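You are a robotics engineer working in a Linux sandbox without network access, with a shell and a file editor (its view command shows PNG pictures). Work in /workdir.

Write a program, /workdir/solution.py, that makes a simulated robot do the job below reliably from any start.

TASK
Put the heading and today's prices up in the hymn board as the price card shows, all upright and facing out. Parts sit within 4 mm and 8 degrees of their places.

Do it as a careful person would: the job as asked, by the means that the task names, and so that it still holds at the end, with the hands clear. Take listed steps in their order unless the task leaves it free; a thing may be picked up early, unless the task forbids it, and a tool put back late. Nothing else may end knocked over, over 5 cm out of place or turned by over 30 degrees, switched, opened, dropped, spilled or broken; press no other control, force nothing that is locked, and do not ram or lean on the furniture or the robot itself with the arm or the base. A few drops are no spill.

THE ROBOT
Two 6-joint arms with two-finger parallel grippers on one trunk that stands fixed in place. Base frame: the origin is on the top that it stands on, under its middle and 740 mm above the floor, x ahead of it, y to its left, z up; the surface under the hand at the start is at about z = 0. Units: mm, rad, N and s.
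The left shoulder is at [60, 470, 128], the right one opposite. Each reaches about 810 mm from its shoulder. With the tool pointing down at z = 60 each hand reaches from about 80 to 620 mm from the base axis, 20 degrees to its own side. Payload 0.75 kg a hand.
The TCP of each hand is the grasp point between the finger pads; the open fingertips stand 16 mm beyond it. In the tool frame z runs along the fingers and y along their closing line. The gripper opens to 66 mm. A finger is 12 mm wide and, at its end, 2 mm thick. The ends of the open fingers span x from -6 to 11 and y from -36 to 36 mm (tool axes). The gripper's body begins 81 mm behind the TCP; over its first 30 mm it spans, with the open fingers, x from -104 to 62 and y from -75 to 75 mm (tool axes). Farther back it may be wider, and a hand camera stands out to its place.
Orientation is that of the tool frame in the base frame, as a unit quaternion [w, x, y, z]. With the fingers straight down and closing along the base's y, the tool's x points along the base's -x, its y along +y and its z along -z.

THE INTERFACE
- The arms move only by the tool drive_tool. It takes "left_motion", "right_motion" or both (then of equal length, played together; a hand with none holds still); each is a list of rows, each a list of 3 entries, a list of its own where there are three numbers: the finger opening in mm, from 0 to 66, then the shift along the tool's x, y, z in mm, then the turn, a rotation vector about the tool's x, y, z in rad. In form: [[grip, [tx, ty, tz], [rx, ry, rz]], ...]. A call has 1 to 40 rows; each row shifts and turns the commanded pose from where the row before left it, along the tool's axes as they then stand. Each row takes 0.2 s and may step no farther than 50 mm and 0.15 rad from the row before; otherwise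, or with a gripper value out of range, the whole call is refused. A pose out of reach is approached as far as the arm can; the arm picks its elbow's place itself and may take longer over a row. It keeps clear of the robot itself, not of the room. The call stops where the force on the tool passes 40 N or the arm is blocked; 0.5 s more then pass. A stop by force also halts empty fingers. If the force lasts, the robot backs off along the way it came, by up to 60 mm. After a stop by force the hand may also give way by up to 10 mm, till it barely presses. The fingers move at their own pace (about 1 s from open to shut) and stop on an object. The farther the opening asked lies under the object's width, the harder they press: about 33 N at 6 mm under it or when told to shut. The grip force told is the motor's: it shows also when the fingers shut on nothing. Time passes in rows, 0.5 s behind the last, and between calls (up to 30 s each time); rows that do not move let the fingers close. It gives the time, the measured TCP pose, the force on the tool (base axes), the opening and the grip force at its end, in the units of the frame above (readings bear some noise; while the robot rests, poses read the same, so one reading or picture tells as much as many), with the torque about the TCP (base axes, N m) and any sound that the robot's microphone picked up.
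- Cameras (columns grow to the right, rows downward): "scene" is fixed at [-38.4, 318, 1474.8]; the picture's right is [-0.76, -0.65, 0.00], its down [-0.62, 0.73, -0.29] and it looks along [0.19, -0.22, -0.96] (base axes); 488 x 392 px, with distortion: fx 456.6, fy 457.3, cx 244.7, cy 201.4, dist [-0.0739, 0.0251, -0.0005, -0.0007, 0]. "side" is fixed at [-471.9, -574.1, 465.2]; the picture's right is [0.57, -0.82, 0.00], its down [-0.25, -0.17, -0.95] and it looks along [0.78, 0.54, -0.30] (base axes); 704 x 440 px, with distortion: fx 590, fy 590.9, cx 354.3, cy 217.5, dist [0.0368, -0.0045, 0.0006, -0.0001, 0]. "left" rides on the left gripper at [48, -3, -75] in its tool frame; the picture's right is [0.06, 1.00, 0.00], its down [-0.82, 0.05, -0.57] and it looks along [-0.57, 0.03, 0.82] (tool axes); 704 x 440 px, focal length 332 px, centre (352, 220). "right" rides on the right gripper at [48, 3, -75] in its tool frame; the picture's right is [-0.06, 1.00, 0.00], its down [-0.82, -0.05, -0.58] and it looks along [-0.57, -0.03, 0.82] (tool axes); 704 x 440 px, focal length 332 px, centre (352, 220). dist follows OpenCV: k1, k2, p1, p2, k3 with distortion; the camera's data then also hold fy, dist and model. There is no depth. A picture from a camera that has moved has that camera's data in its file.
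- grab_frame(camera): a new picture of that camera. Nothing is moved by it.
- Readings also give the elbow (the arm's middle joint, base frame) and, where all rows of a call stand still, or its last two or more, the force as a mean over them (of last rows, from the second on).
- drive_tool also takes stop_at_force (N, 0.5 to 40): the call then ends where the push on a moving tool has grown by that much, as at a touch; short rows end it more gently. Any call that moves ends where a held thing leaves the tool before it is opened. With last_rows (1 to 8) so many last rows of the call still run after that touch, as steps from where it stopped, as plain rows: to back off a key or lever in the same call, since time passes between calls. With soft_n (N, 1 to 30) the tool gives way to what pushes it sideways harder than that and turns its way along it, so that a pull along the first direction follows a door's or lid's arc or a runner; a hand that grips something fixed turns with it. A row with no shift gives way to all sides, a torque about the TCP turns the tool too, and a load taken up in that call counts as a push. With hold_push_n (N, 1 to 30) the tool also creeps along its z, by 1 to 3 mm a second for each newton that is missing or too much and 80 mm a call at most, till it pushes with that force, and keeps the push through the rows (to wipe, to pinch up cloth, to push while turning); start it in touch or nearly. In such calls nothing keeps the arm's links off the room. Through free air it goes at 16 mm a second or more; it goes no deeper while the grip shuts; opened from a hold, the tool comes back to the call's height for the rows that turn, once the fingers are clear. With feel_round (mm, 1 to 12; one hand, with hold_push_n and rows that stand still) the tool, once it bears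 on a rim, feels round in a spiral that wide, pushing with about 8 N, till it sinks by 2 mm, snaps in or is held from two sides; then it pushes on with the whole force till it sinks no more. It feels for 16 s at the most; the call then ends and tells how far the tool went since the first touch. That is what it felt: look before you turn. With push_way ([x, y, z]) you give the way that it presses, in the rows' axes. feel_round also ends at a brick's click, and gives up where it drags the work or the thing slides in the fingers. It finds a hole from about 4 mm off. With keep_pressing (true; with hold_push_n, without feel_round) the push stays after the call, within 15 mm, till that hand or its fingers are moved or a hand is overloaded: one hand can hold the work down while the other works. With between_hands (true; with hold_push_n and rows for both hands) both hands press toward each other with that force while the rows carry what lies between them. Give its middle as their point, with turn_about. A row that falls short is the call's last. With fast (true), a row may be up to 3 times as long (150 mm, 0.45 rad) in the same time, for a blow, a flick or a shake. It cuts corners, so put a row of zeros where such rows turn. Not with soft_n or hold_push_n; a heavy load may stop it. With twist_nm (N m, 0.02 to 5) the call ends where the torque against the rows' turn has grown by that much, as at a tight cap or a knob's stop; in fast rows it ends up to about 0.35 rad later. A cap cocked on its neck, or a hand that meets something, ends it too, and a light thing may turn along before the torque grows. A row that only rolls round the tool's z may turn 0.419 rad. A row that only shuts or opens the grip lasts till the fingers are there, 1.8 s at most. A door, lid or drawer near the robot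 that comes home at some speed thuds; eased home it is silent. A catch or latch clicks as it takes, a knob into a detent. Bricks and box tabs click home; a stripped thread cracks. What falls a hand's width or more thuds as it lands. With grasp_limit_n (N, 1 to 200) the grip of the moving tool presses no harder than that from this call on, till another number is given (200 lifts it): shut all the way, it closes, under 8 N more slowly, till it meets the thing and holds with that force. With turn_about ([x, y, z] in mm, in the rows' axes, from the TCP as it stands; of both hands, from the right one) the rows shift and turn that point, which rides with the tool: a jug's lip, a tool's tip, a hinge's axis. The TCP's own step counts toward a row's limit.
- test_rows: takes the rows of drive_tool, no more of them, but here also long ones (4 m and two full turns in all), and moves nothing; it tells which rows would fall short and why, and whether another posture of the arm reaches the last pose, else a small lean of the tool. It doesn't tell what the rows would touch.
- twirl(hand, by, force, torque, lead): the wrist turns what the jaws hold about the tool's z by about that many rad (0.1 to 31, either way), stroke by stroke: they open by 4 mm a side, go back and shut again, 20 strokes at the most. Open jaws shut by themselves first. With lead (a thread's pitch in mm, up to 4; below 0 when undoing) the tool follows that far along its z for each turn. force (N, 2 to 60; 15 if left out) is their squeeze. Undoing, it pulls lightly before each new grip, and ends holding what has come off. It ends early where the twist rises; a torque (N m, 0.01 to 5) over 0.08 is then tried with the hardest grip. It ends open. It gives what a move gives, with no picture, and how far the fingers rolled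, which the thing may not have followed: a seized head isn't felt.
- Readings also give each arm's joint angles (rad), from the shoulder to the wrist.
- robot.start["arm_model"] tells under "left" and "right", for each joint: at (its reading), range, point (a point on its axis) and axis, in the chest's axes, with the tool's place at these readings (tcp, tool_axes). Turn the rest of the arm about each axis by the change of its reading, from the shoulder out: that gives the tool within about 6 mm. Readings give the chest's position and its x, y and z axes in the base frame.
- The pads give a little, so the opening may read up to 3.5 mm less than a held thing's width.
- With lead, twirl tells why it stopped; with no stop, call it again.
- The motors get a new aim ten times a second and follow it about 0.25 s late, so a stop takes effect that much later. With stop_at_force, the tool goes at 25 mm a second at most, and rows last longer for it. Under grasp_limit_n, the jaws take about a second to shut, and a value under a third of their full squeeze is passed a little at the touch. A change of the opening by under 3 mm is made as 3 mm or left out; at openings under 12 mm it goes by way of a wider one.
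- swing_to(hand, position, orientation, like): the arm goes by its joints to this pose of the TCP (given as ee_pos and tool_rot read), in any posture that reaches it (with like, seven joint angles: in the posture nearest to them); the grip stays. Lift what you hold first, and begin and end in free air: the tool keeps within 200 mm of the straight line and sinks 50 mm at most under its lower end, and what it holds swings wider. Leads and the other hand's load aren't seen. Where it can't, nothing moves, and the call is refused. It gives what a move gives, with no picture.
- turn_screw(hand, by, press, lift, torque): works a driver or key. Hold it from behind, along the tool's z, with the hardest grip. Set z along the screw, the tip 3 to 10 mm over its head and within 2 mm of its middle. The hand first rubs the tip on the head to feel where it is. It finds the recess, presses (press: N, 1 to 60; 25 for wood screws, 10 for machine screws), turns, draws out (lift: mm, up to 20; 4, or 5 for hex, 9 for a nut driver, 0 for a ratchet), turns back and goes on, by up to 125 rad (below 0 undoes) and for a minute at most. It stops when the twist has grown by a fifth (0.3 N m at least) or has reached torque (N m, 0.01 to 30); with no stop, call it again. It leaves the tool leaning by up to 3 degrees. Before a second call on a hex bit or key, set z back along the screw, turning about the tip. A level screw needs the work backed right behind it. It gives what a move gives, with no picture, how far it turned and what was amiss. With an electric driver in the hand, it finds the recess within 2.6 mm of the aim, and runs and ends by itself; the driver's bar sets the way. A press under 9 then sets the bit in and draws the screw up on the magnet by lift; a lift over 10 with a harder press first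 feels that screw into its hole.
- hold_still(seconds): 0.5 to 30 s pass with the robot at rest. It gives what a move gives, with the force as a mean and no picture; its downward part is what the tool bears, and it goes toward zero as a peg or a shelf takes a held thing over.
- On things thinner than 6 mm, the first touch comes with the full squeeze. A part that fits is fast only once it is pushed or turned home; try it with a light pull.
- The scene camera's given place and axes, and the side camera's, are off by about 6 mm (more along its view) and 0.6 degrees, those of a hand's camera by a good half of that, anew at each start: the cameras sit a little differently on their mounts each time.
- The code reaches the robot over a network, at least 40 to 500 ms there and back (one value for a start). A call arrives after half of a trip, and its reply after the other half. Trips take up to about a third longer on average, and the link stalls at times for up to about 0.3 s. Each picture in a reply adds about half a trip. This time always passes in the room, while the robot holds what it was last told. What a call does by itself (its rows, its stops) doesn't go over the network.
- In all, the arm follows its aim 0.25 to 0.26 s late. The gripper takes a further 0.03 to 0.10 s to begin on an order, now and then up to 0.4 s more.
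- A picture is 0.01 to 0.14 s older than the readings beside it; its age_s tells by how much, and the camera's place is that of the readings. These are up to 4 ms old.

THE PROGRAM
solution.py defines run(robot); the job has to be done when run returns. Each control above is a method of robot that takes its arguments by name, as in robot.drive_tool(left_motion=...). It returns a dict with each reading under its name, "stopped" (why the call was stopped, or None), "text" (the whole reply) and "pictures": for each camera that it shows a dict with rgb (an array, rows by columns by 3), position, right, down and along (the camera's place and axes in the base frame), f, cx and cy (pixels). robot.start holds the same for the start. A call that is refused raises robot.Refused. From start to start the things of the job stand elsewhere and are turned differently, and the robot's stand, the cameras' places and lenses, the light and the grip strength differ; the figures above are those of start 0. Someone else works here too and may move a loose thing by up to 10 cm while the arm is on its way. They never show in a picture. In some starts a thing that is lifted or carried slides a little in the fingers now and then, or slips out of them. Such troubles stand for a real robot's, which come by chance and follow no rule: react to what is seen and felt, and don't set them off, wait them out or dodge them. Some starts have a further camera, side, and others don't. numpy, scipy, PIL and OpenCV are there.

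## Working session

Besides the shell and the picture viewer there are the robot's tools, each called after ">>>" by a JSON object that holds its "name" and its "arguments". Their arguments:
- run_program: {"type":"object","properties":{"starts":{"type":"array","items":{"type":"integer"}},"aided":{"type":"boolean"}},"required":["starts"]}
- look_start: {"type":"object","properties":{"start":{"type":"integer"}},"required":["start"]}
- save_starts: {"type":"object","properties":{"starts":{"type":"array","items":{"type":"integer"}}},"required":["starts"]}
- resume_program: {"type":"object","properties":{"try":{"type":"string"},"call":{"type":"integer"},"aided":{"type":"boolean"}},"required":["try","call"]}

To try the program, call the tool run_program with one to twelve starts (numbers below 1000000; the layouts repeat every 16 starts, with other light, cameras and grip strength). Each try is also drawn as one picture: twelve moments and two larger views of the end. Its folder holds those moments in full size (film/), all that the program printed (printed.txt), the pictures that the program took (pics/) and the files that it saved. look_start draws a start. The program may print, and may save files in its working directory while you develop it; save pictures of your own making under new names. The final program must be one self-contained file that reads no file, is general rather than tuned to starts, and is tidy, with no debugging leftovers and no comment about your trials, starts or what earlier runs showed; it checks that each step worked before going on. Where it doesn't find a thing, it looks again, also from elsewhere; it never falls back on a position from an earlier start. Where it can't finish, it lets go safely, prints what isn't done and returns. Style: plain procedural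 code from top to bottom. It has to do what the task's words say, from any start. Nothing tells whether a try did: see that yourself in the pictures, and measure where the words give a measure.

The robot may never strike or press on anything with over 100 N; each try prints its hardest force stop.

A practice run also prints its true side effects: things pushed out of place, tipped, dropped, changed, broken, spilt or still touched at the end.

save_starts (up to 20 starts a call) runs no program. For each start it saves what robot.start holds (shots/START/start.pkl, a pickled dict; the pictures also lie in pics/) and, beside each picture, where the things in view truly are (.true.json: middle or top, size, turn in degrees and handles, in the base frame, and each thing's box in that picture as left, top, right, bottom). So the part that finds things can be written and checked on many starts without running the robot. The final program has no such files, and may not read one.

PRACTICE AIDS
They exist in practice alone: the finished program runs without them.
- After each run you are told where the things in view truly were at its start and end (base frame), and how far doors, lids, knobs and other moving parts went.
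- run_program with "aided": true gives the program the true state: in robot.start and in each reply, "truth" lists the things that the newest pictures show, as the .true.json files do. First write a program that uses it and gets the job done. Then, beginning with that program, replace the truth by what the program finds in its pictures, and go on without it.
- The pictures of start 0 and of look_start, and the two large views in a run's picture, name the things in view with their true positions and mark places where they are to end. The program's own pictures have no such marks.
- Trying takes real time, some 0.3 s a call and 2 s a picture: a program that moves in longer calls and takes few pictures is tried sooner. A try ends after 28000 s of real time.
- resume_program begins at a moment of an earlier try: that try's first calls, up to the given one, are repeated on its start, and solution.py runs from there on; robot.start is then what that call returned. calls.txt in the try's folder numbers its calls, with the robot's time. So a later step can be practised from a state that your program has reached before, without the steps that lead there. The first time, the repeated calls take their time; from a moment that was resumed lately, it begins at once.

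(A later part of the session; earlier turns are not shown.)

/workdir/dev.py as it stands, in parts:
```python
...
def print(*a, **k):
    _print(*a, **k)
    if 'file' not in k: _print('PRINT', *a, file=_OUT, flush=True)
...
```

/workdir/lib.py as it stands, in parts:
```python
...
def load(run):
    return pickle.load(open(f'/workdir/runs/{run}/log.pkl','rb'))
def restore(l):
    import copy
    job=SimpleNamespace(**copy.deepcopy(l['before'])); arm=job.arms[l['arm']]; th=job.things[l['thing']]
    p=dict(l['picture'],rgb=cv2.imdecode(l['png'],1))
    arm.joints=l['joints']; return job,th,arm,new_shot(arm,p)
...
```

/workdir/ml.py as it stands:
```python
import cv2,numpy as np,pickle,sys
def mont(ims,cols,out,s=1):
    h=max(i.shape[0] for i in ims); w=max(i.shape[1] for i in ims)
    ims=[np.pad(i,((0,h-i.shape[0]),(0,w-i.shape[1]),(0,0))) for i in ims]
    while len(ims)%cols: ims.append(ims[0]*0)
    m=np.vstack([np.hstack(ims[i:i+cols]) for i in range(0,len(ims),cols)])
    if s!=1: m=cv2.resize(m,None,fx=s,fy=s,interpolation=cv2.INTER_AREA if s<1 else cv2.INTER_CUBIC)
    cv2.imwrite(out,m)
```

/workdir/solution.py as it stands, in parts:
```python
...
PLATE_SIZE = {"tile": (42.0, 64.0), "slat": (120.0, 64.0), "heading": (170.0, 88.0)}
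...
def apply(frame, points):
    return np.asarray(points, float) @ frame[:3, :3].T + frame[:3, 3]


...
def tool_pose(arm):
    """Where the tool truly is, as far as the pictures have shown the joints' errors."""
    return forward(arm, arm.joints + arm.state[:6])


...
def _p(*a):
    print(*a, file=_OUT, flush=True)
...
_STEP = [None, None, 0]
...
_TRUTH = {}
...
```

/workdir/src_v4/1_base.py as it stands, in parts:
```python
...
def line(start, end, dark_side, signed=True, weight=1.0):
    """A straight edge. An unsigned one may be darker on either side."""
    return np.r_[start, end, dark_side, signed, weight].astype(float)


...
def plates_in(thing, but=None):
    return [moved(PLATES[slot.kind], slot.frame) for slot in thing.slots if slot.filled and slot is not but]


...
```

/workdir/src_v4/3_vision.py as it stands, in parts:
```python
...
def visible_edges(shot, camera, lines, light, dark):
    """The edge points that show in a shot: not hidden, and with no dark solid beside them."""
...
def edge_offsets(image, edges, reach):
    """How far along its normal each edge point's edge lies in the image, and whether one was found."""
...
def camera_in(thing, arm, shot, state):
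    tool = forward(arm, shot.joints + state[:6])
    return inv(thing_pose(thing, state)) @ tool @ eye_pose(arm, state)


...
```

View /workdir/v/m.png

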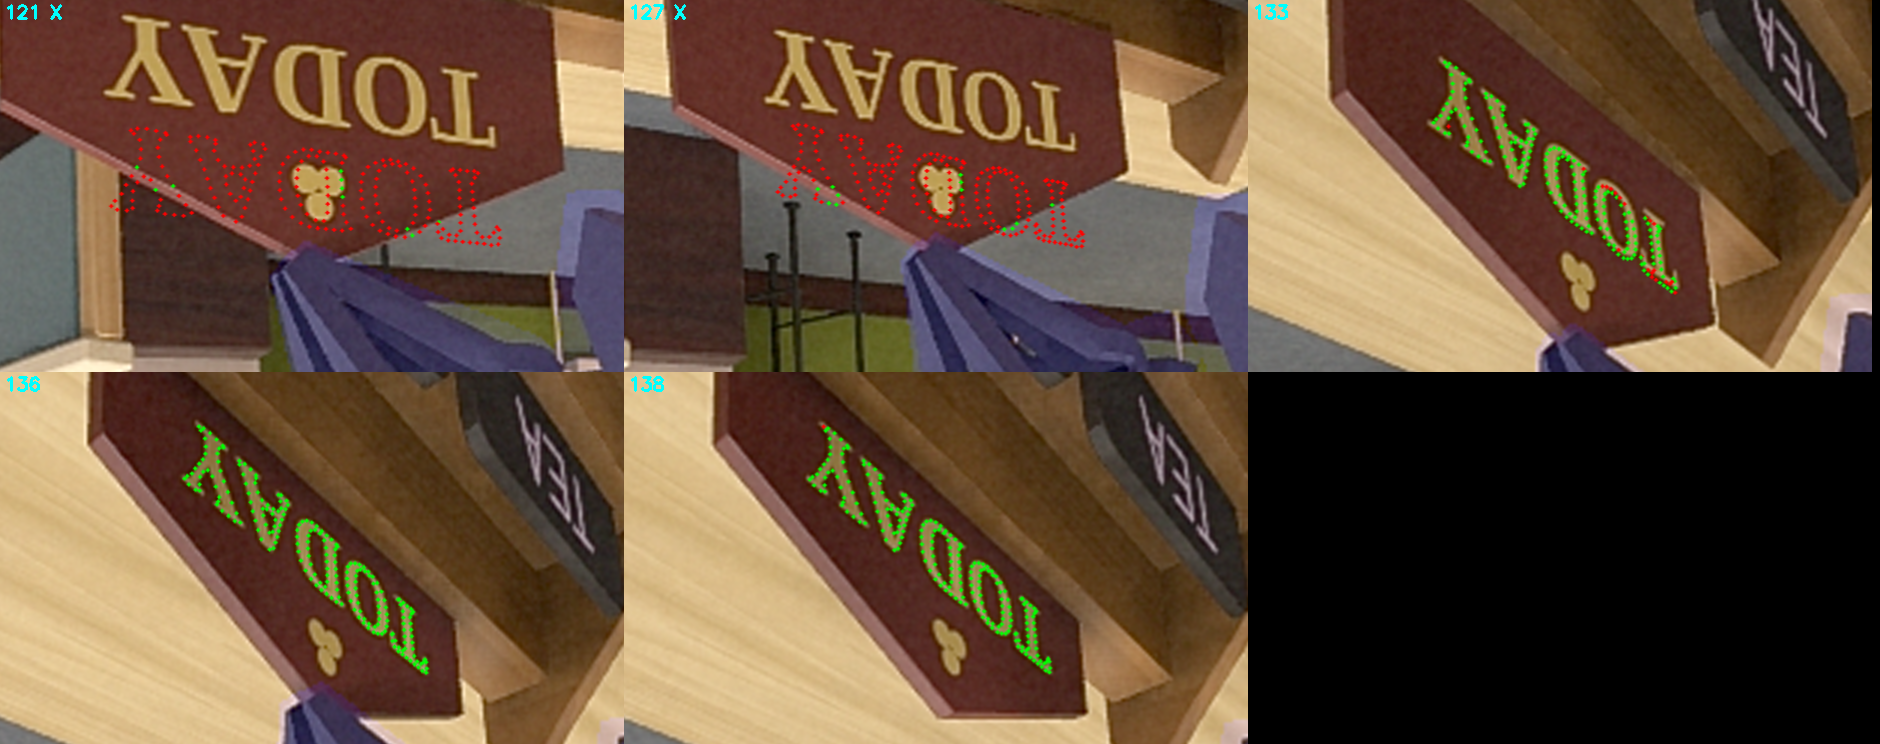

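```bash
cd /workdir && cat > dev_slip.py <<'E'

_send = send
_CARRY = {}
def send(job, arm, commands):
    if not arm.held or _STEP[0] is not None:
        if not arm.held: _CARRY.pop(arm.hand, None)
        return _send(job, arm, commands)
    c = _CARRY.setdefault(arm.hand, dict(p0=arm.read[:3, 3].copy(), last=arm.read[:3, 3].copy(), way=0, rel=None))
    for command in commands:
        _send(job, arm, [command])
        step = np.linalg.norm(arm.read[:3, 3] - c['last'])
        if step < 12: continue
        c['way'] += step; c['last'] = arm.read[:3, 3].copy()
        job.robot.grab_frame(camera=arm.hand)
        est = apply(tool_pose(arm) @ arm.in_hand, [0, 0, PLATE_SIZE[arm.held][1] / 2])
        d, t = min(((np.linalg.norm(est - t['centre']), t) for t in _TRUTH['now']), key=lambda e: e[0])
        _p('SLIP', arm.held, 'way %.0f up %.0f dist %.0f' % (c['way'], arm.read[2, 3] - c['p0'][2], np.linalg.norm(arm.read[:3, 3] - c['p0'])), 'dz %.1f' % (t['centre'][2] - est[2]) if d < 32 else 'dz nan', t['name'])
E
cat dev_slip.py >> solution.py
```

```text
(no output)
```

>>> {"name": "run_program", "arguments": {"starts": [155,113,112,107,103,30], "aided": true}}

```text
start 155: the program ran to its end; ended at 1047 s after 1138 calls; force stops 0; side effects: none; picture: runs/026_start155/film.png
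truly, at the start (base frame, mm): hymn board middle [330.0, 52.0, 111.0], turned -81.0 degrees; heading board middle [411.0, 352.0, 50.0], turned -103.0 degrees; tea slat middle [362.0, 363.0, 38.0], turned -103.0 degrees; number eight tile middle [241.0, -188.0, 38.0], turned -80.0 degrees; number zero tile middle [192.0, -257.0, 38.0], turned -80.0 degrees; coffee slat middle [216.0, 397.0, 38.0], turned -103.0 degrees; number nine tile middle [143.0, -326.0, 38.0], turned -80.0 degrees; number five tile middle [251.0, -247.0, 38.0], turned -80.0 degrees; doughnut slat middle [313.0, 374.0, 38.0], turned -103.0 degrees; number six tile middle [182.0, -198.0, 38.0], turned -80.0 degrees; number five tile middle [123.0, -208.0, 38.0], turned -80.0 degrees; number two tile middle [261.0, -306.0, 38.0], turned -80.0 degrees; number rack middle [192.0, -257.0, 9.0], turned -80.0 degrees; number seven tile middle [202.0, -316.0, 38.0], turned -80.0 degrees; cocoa slat middle [264.0, 386.0, 38.0], turned -103.0 degrees; number three tile middle [133.0, -267.0, 38.0], turned -80.0 degrees
truly, at the end (base frame, mm): hymn board middle [376.0, -15.0, 111.0], turned -82.0 degrees; heading board middle [450.0, -3.0, 212.0], turned -82.0 degrees; tea slat middle [390.0, 60.0, 148.0], turned -82.0 degrees; number eight tile middle [404.0, -36.0, 148.0], turned -82.0 degrees; number zero tile middle [412.0, -87.0, 148.0], turned -82.0 degrees; coffee slat middle [341.0, 54.0, 96.0], turned -82.0 degrees; number nine tile middle [355.0, -42.0, 96.0], turned -82.0 degrees; number five tile middle [362.0, -94.0, 96.0], turned -82.0 degrees; doughnut slat middle [292.0, 46.0, 44.0], turned -82.0 degrees; number six tile middle [305.0, -50.0, 44.0], turned -82.0 degrees; number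 five tile middle [312.0, -101.0, 44.0], turned -82.0 degrees; number three tile middle [131.0, -269.0, 38.0], turned -80.0 degrees; number seven tile middle [201.0, -318.0, 38.0], turned -80.0 degrees; number rack middle [190.0, -259.0, 9.0], turned -80.0 degrees; number two tile middle [260.0, -308.0, 38.0], turned -80.0 degrees; cocoa slat middle [265.0, 386.0, 38.0], turned -103.0 degrees
learn_arm: the board has been moved
The heading and all prices are up.

start 113: the program ran to its end; ended at 1139 s after 1100 calls; force stops 0; side effects: none; picture: runs/026_start113/film.png
truly, at the start (base frame, mm): hymn board middle [253.0, -49.0, 111.0], turned -94.0 degrees; heading board middle [378.0, 243.0, 50.0], turned -89.0 degrees; tea slat middle [328.0, 242.0, 38.0], turned -89.0 degrees; number eight tile middle [363.0, -295.0, 38.0], turned -91.0 degrees; number zero tile middle [302.0, -354.0, 38.0], turned -91.0 degrees; coffee slat middle [178.0, 239.0, 38.0], turned -89.0 degrees; number nine tile middle [241.0, -413.0, 38.0], turned -91.0 degrees; number five tile middle [362.0, -355.0, 38.0], turned -91.0 degrees; doughnut slat middle [278.0, 241.0, 38.0], turned -89.0 degrees; number six tile middle [303.0, -294.0, 38.0], turned -91.0 degrees; number five tile middle [243.0, -293.0, 38.0], turned -91.0 degrees; number three tile middle [242.0, -353.0, 38.0], turned -91.0 degrees; number seven tile middle [301.0, -414.0, 38.0], turned -91.0 degrees; number two tile middle [361.0, -415.0, 38.0], turned -91.0 degrees; number rack middle [302.0, -354.0, 9.0], turned -91.0 degrees; price card middle [604.0, -451.0, 133.0], turned -93.0 degrees
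truly, at the end (base frame, mm): hymn board middle [253.0, -49.0, 111.0], turned -94.0 degrees; heading board middle [327.0, -53.0, 212.0], turned -94.0 degrees; tea slat middle [282.0, 22.0, 148.0], turned -94.0 degrees; number eight tile middle [275.0, -75.0, 148.0], turned -94.0 degrees; number zero tile middle [272.0, -127.0, 148.0], turned -94.0 degrees; coffee slat middle [232.0, 25.0, 96.0], turned -94.0 degrees; number nine tile middle [225.0, -73.0, 96.0], turned -94.0 degrees; number five tile middle [173.0, -121.0, 44.0], turned -94.0 degrees; doughnut slat middle [182.0, 28.0, 44.0], turned -94.0 degrees; number six tile middle [176.0, -69.0, 44.0], turned -93.0 degrees; number five tile middle [222.0, -124.0, 96.0], turned -93.0 degrees; cocoa slat middle [228.0, 241.0, 38.0], turned -89.0 degrees; number three tile middle [243.0, -353.0, 38.0], turned -91.0 degrees; slat rack middle [278.0, 242.0, 9.0], turned -89.0 degrees; number rack middle [303.0, -354.0, 9.0], turned -91.0 degrees; number seven tile middle [302.0, -414.0, 38.0], turned -91.0 degrees
The heading and all prices are up.

start 112: the program ran to its end; ended at 984 s after 1160 calls; force stops 0; side effects: none; picture: runs/026_start112/film.png
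truly, at the start (base frame, mm): hymn board middle [247.0, 48.0, 111.0], turned -90.0 degrees; heading board middle [422.0, 335.0, 50.0], turned -116.0 degrees; tea slat middle [377.0, 358.0, 38.0], turned -116.0 degrees; number eight tile middle [297.0, -199.0, 38.0], turned -75.0 degrees; number zero tile middle [254.0, -272.0, 38.0], turned -75.0 degrees; coffee slat middle [243.0, 424.0, 38.0], turned -116.0 degrees; number nine tile middle [211.0, -345.0, 38.0], turned -75.0 degrees; number five tile middle [312.0, -257.0, 38.0], turned -75.0 degrees; doughnut slat middle [332.0, 380.0, 38.0], turned -116.0 degrees; number six tile middle [239.0, -214.0, 38.0], turned -75.0 degrees; number five tile middle [181.0, -229.0, 38.0], turned -75.0 degrees; number two tile middle [327.0, -315.0, 38.0], turned -75.0 degrees; number rack middle [254.0, -272.0, 9.0], turned -75.0 degrees; number three tile middle [196.0, -287.0, 38.0], turned -75.0 degrees; number seven tile middle [269.0, -330.0, 38.0], turned -75.0 degrees; price card middle [546.0, -310.0, 133.0], turned -108.0 degrees
truly, at the end (base frame, mm): hymn board middle [247.0, 48.0, 111.0], turned -90.0 degrees; heading board middle [322.0, 48.0, 212.0], turned -90.0 degrees; tea slat middle [272.0, 120.0, 148.0], turned -90.0 degrees; number eight tile middle [272.0, 23.0, 148.0], turned -90.0 degrees; number zero tile middle [272.0, -29.0, 148.0], turned -90.0 degrees; coffee slat middle [222.0, 119.0, 96.0], turned -90.0 degrees; number nine tile middle [222.0, 22.0, 96.0], turned -89.0 degrees; number five tile middle [172.0, -30.0, 44.0], turned -90.0 degrees; doughnut slat middle [171.0, 119.0, 44.0], turned -90.0 degrees; number six tile middle [171.0, 22.0, 44.0], turned -90.0 degrees; number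 five tile middle [221.0, -29.0, 96.0], turned -90.0 degrees; number three tile middle [196.0, -287.0, 38.0], turned -76.0 degrees; number seven tile middle [269.0, -330.0, 38.0], turned -76.0 degrees; number rack middle [254.0, -272.0, 9.0], turned -76.0 degrees; number two tile middle [327.0, -315.0, 38.0], turned -76.0 degrees; cocoa slat middle [287.0, 402.0, 38.0], turned -116.0 degrees
The heading and all prices are up.

start 107: the program ran to its end; ended at 1282 s after 1154 calls; force stops 0; side effects: none; picture: runs/026_start107/film.png
truly, at the start (base frame, mm): hymn board middle [330.0, 52.0, 111.0], turned -81.0 degrees; heading board middle [411.0, 352.0, 50.0], turned -103.0 degrees; tea slat middle [362.0, 363.0, 38.0], turned -103.0 degrees; number eight tile middle [241.0, -188.0, 38.0], turned -80.0 degrees; number zero tile middle [192.0, -257.0, 38.0], turned -80.0 degrees; coffee slat middle [216.0, 397.0, 38.0], turned -103.0 degrees; number nine tile middle [143.0, -326.0, 38.0], turned -80.0 degrees; number five tile middle [251.0, -247.0, 38.0], turned -80.0 degrees; doughnut slat middle [313.0, 374.0, 38.0], turned -103.0 degrees; number six tile middle [182.0, -198.0, 38.0], turned -80.0 degrees; number five tile middle [123.0, -208.0, 38.0], turned -80.0 degrees; number two tile middle [261.0, -306.0, 38.0], turned -80.0 degrees; cocoa slat middle [264.0, 386.0, 38.0], turned -103.0 degrees; number rack middle [192.0, -257.0, 9.0], turned -80.0 degrees; slat rack middle [313.0, 374.0, 9.0], turned -103.0 degrees; number seven tile middle [202.0, -316.0, 38.0], turned -80.0 degrees
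truly, at the end (base frame, mm): hymn board middle [330.0, 52.0, 111.0], turned -81.0 degrees; heading board middle [403.0, 63.0, 212.0], turned -81.0 degrees; tea slat middle [344.0, 127.0, 148.0], turned -81.0 degrees; number eight tile middle [358.0, 30.0, 148.0], turned -81.0 degrees; number zero tile middle [366.0, -20.0, 148.0], turned -82.0 degrees; coffee slat middle [294.0, 119.0, 96.0], turned -81.0 degrees; number nine tile middle [308.0, 23.0, 96.0], turned -81.0 degrees; number five tile middle [267.0, -35.0, 44.0], turned -82.0 degrees; doughnut slat middle [244.0, 111.0, 44.0], turned -81.0 degrees; number six tile middle [260.0, 15.0, 44.0], turned -81.0 degrees; number five tile middle [317.0, -28.0, 96.0], turned -81.0 degrees; number three tile middle [133.0, -267.0, 38.0], turned -81.0 degrees; number seven tile middle [202.0, -317.0, 38.0], turned -81.0 degrees; number rack middle [192.0, -257.0, 9.0], turned -81.0 degrees; number two tile middle [261.0, -307.0, 38.0], turned -81.0 degrees; cocoa slat middle [264.0, 386.0, 38.0], turned -103.0 degrees
The heading and all prices are up.

start 103: the program ran to its end; ended at 1354 s after 1138 calls; force stops 0; side effects: none; picture: runs/026_start103/film.png
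truly, at the start (base frame, mm): hymn board middle [188.0, 108.0, 111.0], turned -83.0 degrees; heading board middle [407.0, 448.0, 50.0], turned -77.0 degrees; tea slat middle [358.0, 437.0, 38.0], turned -77.0 degrees; number eight tile middle [285.0, -169.0, 38.0], turned -113.0 degrees; number zero tile middle [206.0, -201.0, 38.0], turned -113.0 degrees; coffee slat middle [212.0, 404.0, 38.0], turned -77.0 degrees; number nine tile middle [127.0, -233.0, 38.0], turned -113.0 degrees; number five tile middle [261.0, -225.0, 38.0], turned -113.0 degrees; doughnut slat middle [309.0, 426.0, 38.0], turned -77.0 degrees; number six tile middle [229.0, -146.0, 38.0], turned -113.0 degrees; number five tile middle [174.0, -122.0, 38.0], turned -113.0 degrees; cocoa slat middle [261.0, 415.0, 38.0], turned -77.0 degrees; number two tile middle [238.0, -280.0, 38.0], turned -113.0 degrees; price card middle [523.0, -288.0, 133.0], turned -77.0 degrees; number seven tile middle [183.0, -256.0, 38.0], turned -113.0 degrees; slat rack middle [309.0, 426.0, 9.0], turned -77.0 degrees
truly, at the end (base frame, mm): hymn board middle [188.0, 108.0, 111.0], turned -83.0 degrees; heading board middle [263.0, 117.0, 212.0], turned -83.0 degrees; tea slat middle [205.0, 182.0, 148.0], turned -83.0 degrees; number eight tile middle [216.0, 86.0, 148.0], turned -84.0 degrees; number zero tile middle [222.0, 35.0, 148.0], turned -83.0 degrees; coffee slat middle [155.0, 176.0, 96.0], turned -83.0 degrees; number nine tile middle [166.0, 80.0, 96.0], turned -83.0 degrees; number five tile middle [172.0, 28.0, 96.0], turned -83.0 degrees; doughnut slat middle [105.0, 170.0, 44.0], turned -83.0 degrees; number six tile middle [117.0, 75.0, 44.0], turned -83.0 degrees; number five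 tile middle [123.0, 22.0, 44.0], turned -83.0 degrees; number three tile middle [151.0, -179.0, 38.0], turned -113.0 degrees; number seven tile middle [183.0, -258.0, 38.0], turned -113.0 degrees; number two tile middle [238.0, -281.0, 38.0], turned -113.0 degrees; number rack middle [207.0, -203.0, 9.0], turned -113.0 degrees; cocoa slat middle [260.0, 415.0, 38.0], turned -77.0 degrees
The heading and all prices are up.

start 30: the program ran to its end; ended at 1056 s after 1121 calls; force stops 0; side effects: none; picture: runs/026_start30/film.png
truly, at the start (base frame, mm): hymn board middle [249.0, -3.0, 111.0], turned -92.0 degrees; heading board middle [373.0, 338.0, 50.0], turned -72.0 degrees; tea slat middle [325.0, 323.0, 38.0], turned -72.0 degrees; number eight tile middle [261.0, -229.0, 38.0], turned -56.0 degrees; number zero tile middle [244.0, -312.0, 38.0], turned -56.0 degrees; coffee slat middle [182.0, 277.0, 38.0], turned -72.0 degrees; number nine tile middle [228.0, -395.0, 38.0], turned -56.0 degrees; number five tile middle [294.0, -279.0, 38.0], turned -56.0 degrees; doughnut slat middle [278.0, 308.0, 38.0], turned -72.0 degrees; number six tile middle [211.0, -262.0, 38.0], turned -56.0 degrees; number five tile middle [161.0, -296.0, 38.0], turned -56.0 degrees; number two tile middle [328.0, -329.0, 38.0], turned -56.0 degrees; number seven tile middle [278.0, -362.0, 38.0], turned -56.0 degrees; number rack middle [244.0, -312.0, 9.0], turned -56.0 degrees; number three tile middle [195.0, -345.0, 38.0], turned -56.0 degrees; cocoa slat middle [230.0, 293.0, 38.0], turned -72.0 degrees
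truly, at the end (base frame, mm): hymn board middle [249.0, -3.0, 111.0], turned -92.0 degrees; heading board middle [324.0, -4.0, 212.0], turned -92.0 degrees; tea slat middle [276.0, 69.0, 148.0], turned -92.0 degrees; number eight tile middle [274.0, -29.0, 148.0], turned -91.0 degrees; number zero tile middle [272.0, -81.0, 148.0], turned -91.0 degrees; coffee slat middle [225.0, 70.0, 96.0], turned -92.0 degrees; number nine tile middle [224.0, -27.0, 96.0], turned -91.0 degrees; number five tile middle [222.0, -79.0, 96.0], turned -91.0 degrees; doughnut slat middle [176.0, 72.0, 44.0], turned -92.0 degrees; number six tile middle [173.0, -26.0, 44.0], turned -91.0 degrees; number five tile middle [172.0, -78.0, 44.0], turned -91.0 degrees; number three tile middle [193.0, -348.0, 38.0], turned -56.0 degrees; cocoa slat middle [230.0, 292.0, 38.0], turned -72.0 degrees; number rack middle [242.0, -314.0, 9.0], turned -56.0 degrees; number seven tile middle [276.0, -363.0, 38.0], turned -55.0 degrees; slat rack middle [278.0, 308.0, 9.0], turned -72.0 degrees
The heading and all prices are up.
```

```bash
cd /workdir && python - <<'E'
import glob,re,numpy as np
for d in sorted(glob.glob('runs/026*')):
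    n=0; last=None; tot=0; nan=0
    for l in open(d+'/dev.txt'):
        l=l.strip()
        if l.startswith('== PLATE'): n+=1; last=None; prev=''
        m=re.match(r'SLIP (\w+) way (\S+) up (\S+) dist (\S+) dz (\S+)',l)
        if m:
            dz=float(m[5]); tot+=1
            if np.isnan(dz): nan+=1; continue
            if last is not None and dz-last<-2.4: print(d[5:],n,m[1],'from',prev,'to',m[2],m[3],m[4],'slide %.1f'%(dz-last))
            last=dz; prev=' '.join(m.groups()[1:4])
    print(d,tot,nan)
E
python rep2.py 026 8
```

```text
026_start103 5 tile from 375 205 279 to 399 196 284 slide -3.9
runs/026_start103 288 0
026_start107 4 tile from 241 114 212 to 263 114 228 slide -3.9
026_start107 7 slat from 483 95 301 to 502 76 296 slide -4.8
runs/026_start107 278 0
026_start112 1 tile from 404 54 254 to 420 42 246 slide -3.1
026_start112 8 slat from 423 176 321 to 445 161 325 slide -3.4
runs/026_start112 298 0
026_start113 1 tile from 497 74 270 to 517 53 266 slide -3.3
026_start113 10 heading from 454 333 417 to 475 349 437 slide -4.5
runs/026_start113 286 0
026_start155 9 slat from 16 16 16 to 29 29 29 slide -5.2
026_start155 10 heading from 671 217 424 to 688 203 418 slide -2.8
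runs/026_start155 284 0
026_start30 3 tile from 304 184 257 to 317 186 267 slide -5.2
026_start30 9 slat from 232 203 209 to 248 209 217 slide -6.7
runs/026_start30 280 0
## 026_start103 10 slides ['-0,-4,0°'] Cv 1.2 Cz -7..-4 F12
## 026_start107 10 slides ['0,-5,0°', '-0,-5,1°', '1,-14,2°'] Cv 2.4 Cz -8..-1 F12
    p9 ins2 C[ 4.7  0.2 -6. ] D[ -0.5 -14.5 -13.5   5.8]
    p9 ins3 C[ 6.7  2.4 -1.4] D[ -0.2 -13.7 -13.1   2.1]
    p10 track#129 left slat rack 0 False share 0.92 n 24 sur 0.5 at [ -0.2 100.   75.6] jump [0. 0. 0.] [0. 
## 026_start112 10 slides ['-0,-4,1°'] Cv 0.7 Cz -8..-4 F14
    p5 ins2 C[-5.4  0.2 -6.9] D[  0.1 -14.6 -14.3   7.8]
## 026_start113 10 slides ['0,-4,-1°', '-2,-4,-1°'] Cv 0.8 Cz -7..-4 F12
## 026_start155 10 slides ['0,-6,0°', '1,4,-0°'] Cv 3.2 Cz -7..-1 F11
    p0 MOVED hymn board [330.0, 52.0, 111.0] -81.0 [376.0, -15.0, 111.0] -82.0 call 9
    p0 PRINT learn_arm: the board has been moved
    p10 #121 True 1.00 n214 e[-2.   2.1 -0.7]
## 026_start30 10 slides ['-0,-6,-1°', '-1,-7,1°'] Cv 1.4 Cz -7..-1 F11
    p2 ins2 C[-5.7 -0.6 -6.8] D[ -1.  -15.  -14.7   9.5]
```

```bash
cd /workdir && cat > t_rim.py <<'E'
from lib import *
import sys
res={}
ims=[]
for run in ['025_start100','025_start103','025_start107','025_start113','025_start147','025_start110']:
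    L=load(run)
    for k,l in enumerate(L):
        if l['thing'] not in (1,2) or not l['ok']: continue
        job,th,arm,shot=restore(l); arm.state=l['state']; arm.opening=l['opening']
        empty=[s for s in th.slots if not s.filled]
        if len(empty)<2: continue
        cam=camera_in(th,arm,shot,arm.state)
        for z in (10,11,12,13.3):
            lines=[]
            for slot in empty:
                u,v=PLATE_SIZE[slot.kind][0]/2+.75,3.6
                for s in (-1,1):
                    lines.append(line(*apply(slot.frame,[[-u,s*v,z],[u,s*v,z]]),[0,-s,0]))
                    lines.append(line(*apply(slot.frame,[[s*u,-2.4,z],[s*u,2.4,z]]),[-s,0,0],weight=2.0))
            e=visible_edges(shot,cam,lines,th.solids,plates_in(th))
            if len(e.points)<10: continue
            off,f=edge_offsets(shot.red,e,4)
            res.setdefault((l['thing'],z),[]).append((len(off),(f&(abs(off)<1.5)).mean(),np.median(off[f]),np.sqrt(np.mean(off[f]**2))))
            if z==11 and len(empty)>=4 and len(ims)<6 and k%2:
                im=cv2.resize(shot.picture['rgb'][:,:,::-1],None,fx=1,fy=1).copy()
                for x,o,ok in zip(e.pixels,off,f): cv2.circle(im,tuple(int(v) for v in x*16),12,(0,255,0) if ok and abs(o)<1.5 else (0,0,255),-1,cv2.LINE_AA,4)
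                ims.append(im)
for k,v in sorted(res.items()): print(k,len(v),np.mean(v,0))
mont(ims,3,'v/m.png',.9)
E
python t_rim.py
python - <<'E'
import glob,re,collections
c=collections.Counter()
for d in sorted(glob.glob('runs/02[015]*')):
    n=0; kind=''
    for l in open(d+'/dev.txt'):
        l=l.strip()
        if l.startswith('== PLATE'): kind=l.split()[2]
        if re.match(r'drive \w+ 1 miss',l): n+=1
        else:
            if n: c[kind,n]+=1
            n=0
print(sorted(c.items()))
E
```

```text
(1, 11) 23 [59.78  0.83 -0.21  1.  ]
(1, 12) 23 [59.57  0.43  0.48  1.86]
(1, 13.3) 23 [60.35  0.07  1.47  2.83]
(2, 11) 41 [46.02  0.85 -0.58  1.02]
(2, 12) 41 [45.8   0.78 -0.48  1.19]
(2, 13.3) 41 [45.8   0.46  0.07  1.96]
[(('', 1), 32), (('heading', 1), 29), (('heading', 2), 8), (('heading', 3), 4), (('heading', 4), 2), (('heading', 5), 8), (('heading', 6), 10), (('slat', 1), 112), (('slat', 2), 22), (('slat', 3), 19), (('slat', 4), 9), (('slat', 5), 11), (('slat', 6), 11), (('tile', 1), 173), (('tile', 2), 63), (('tile', 3), 42), (('tile', 4), 25), (('tile', 5), 24), (('tile', 6), 28)]
```

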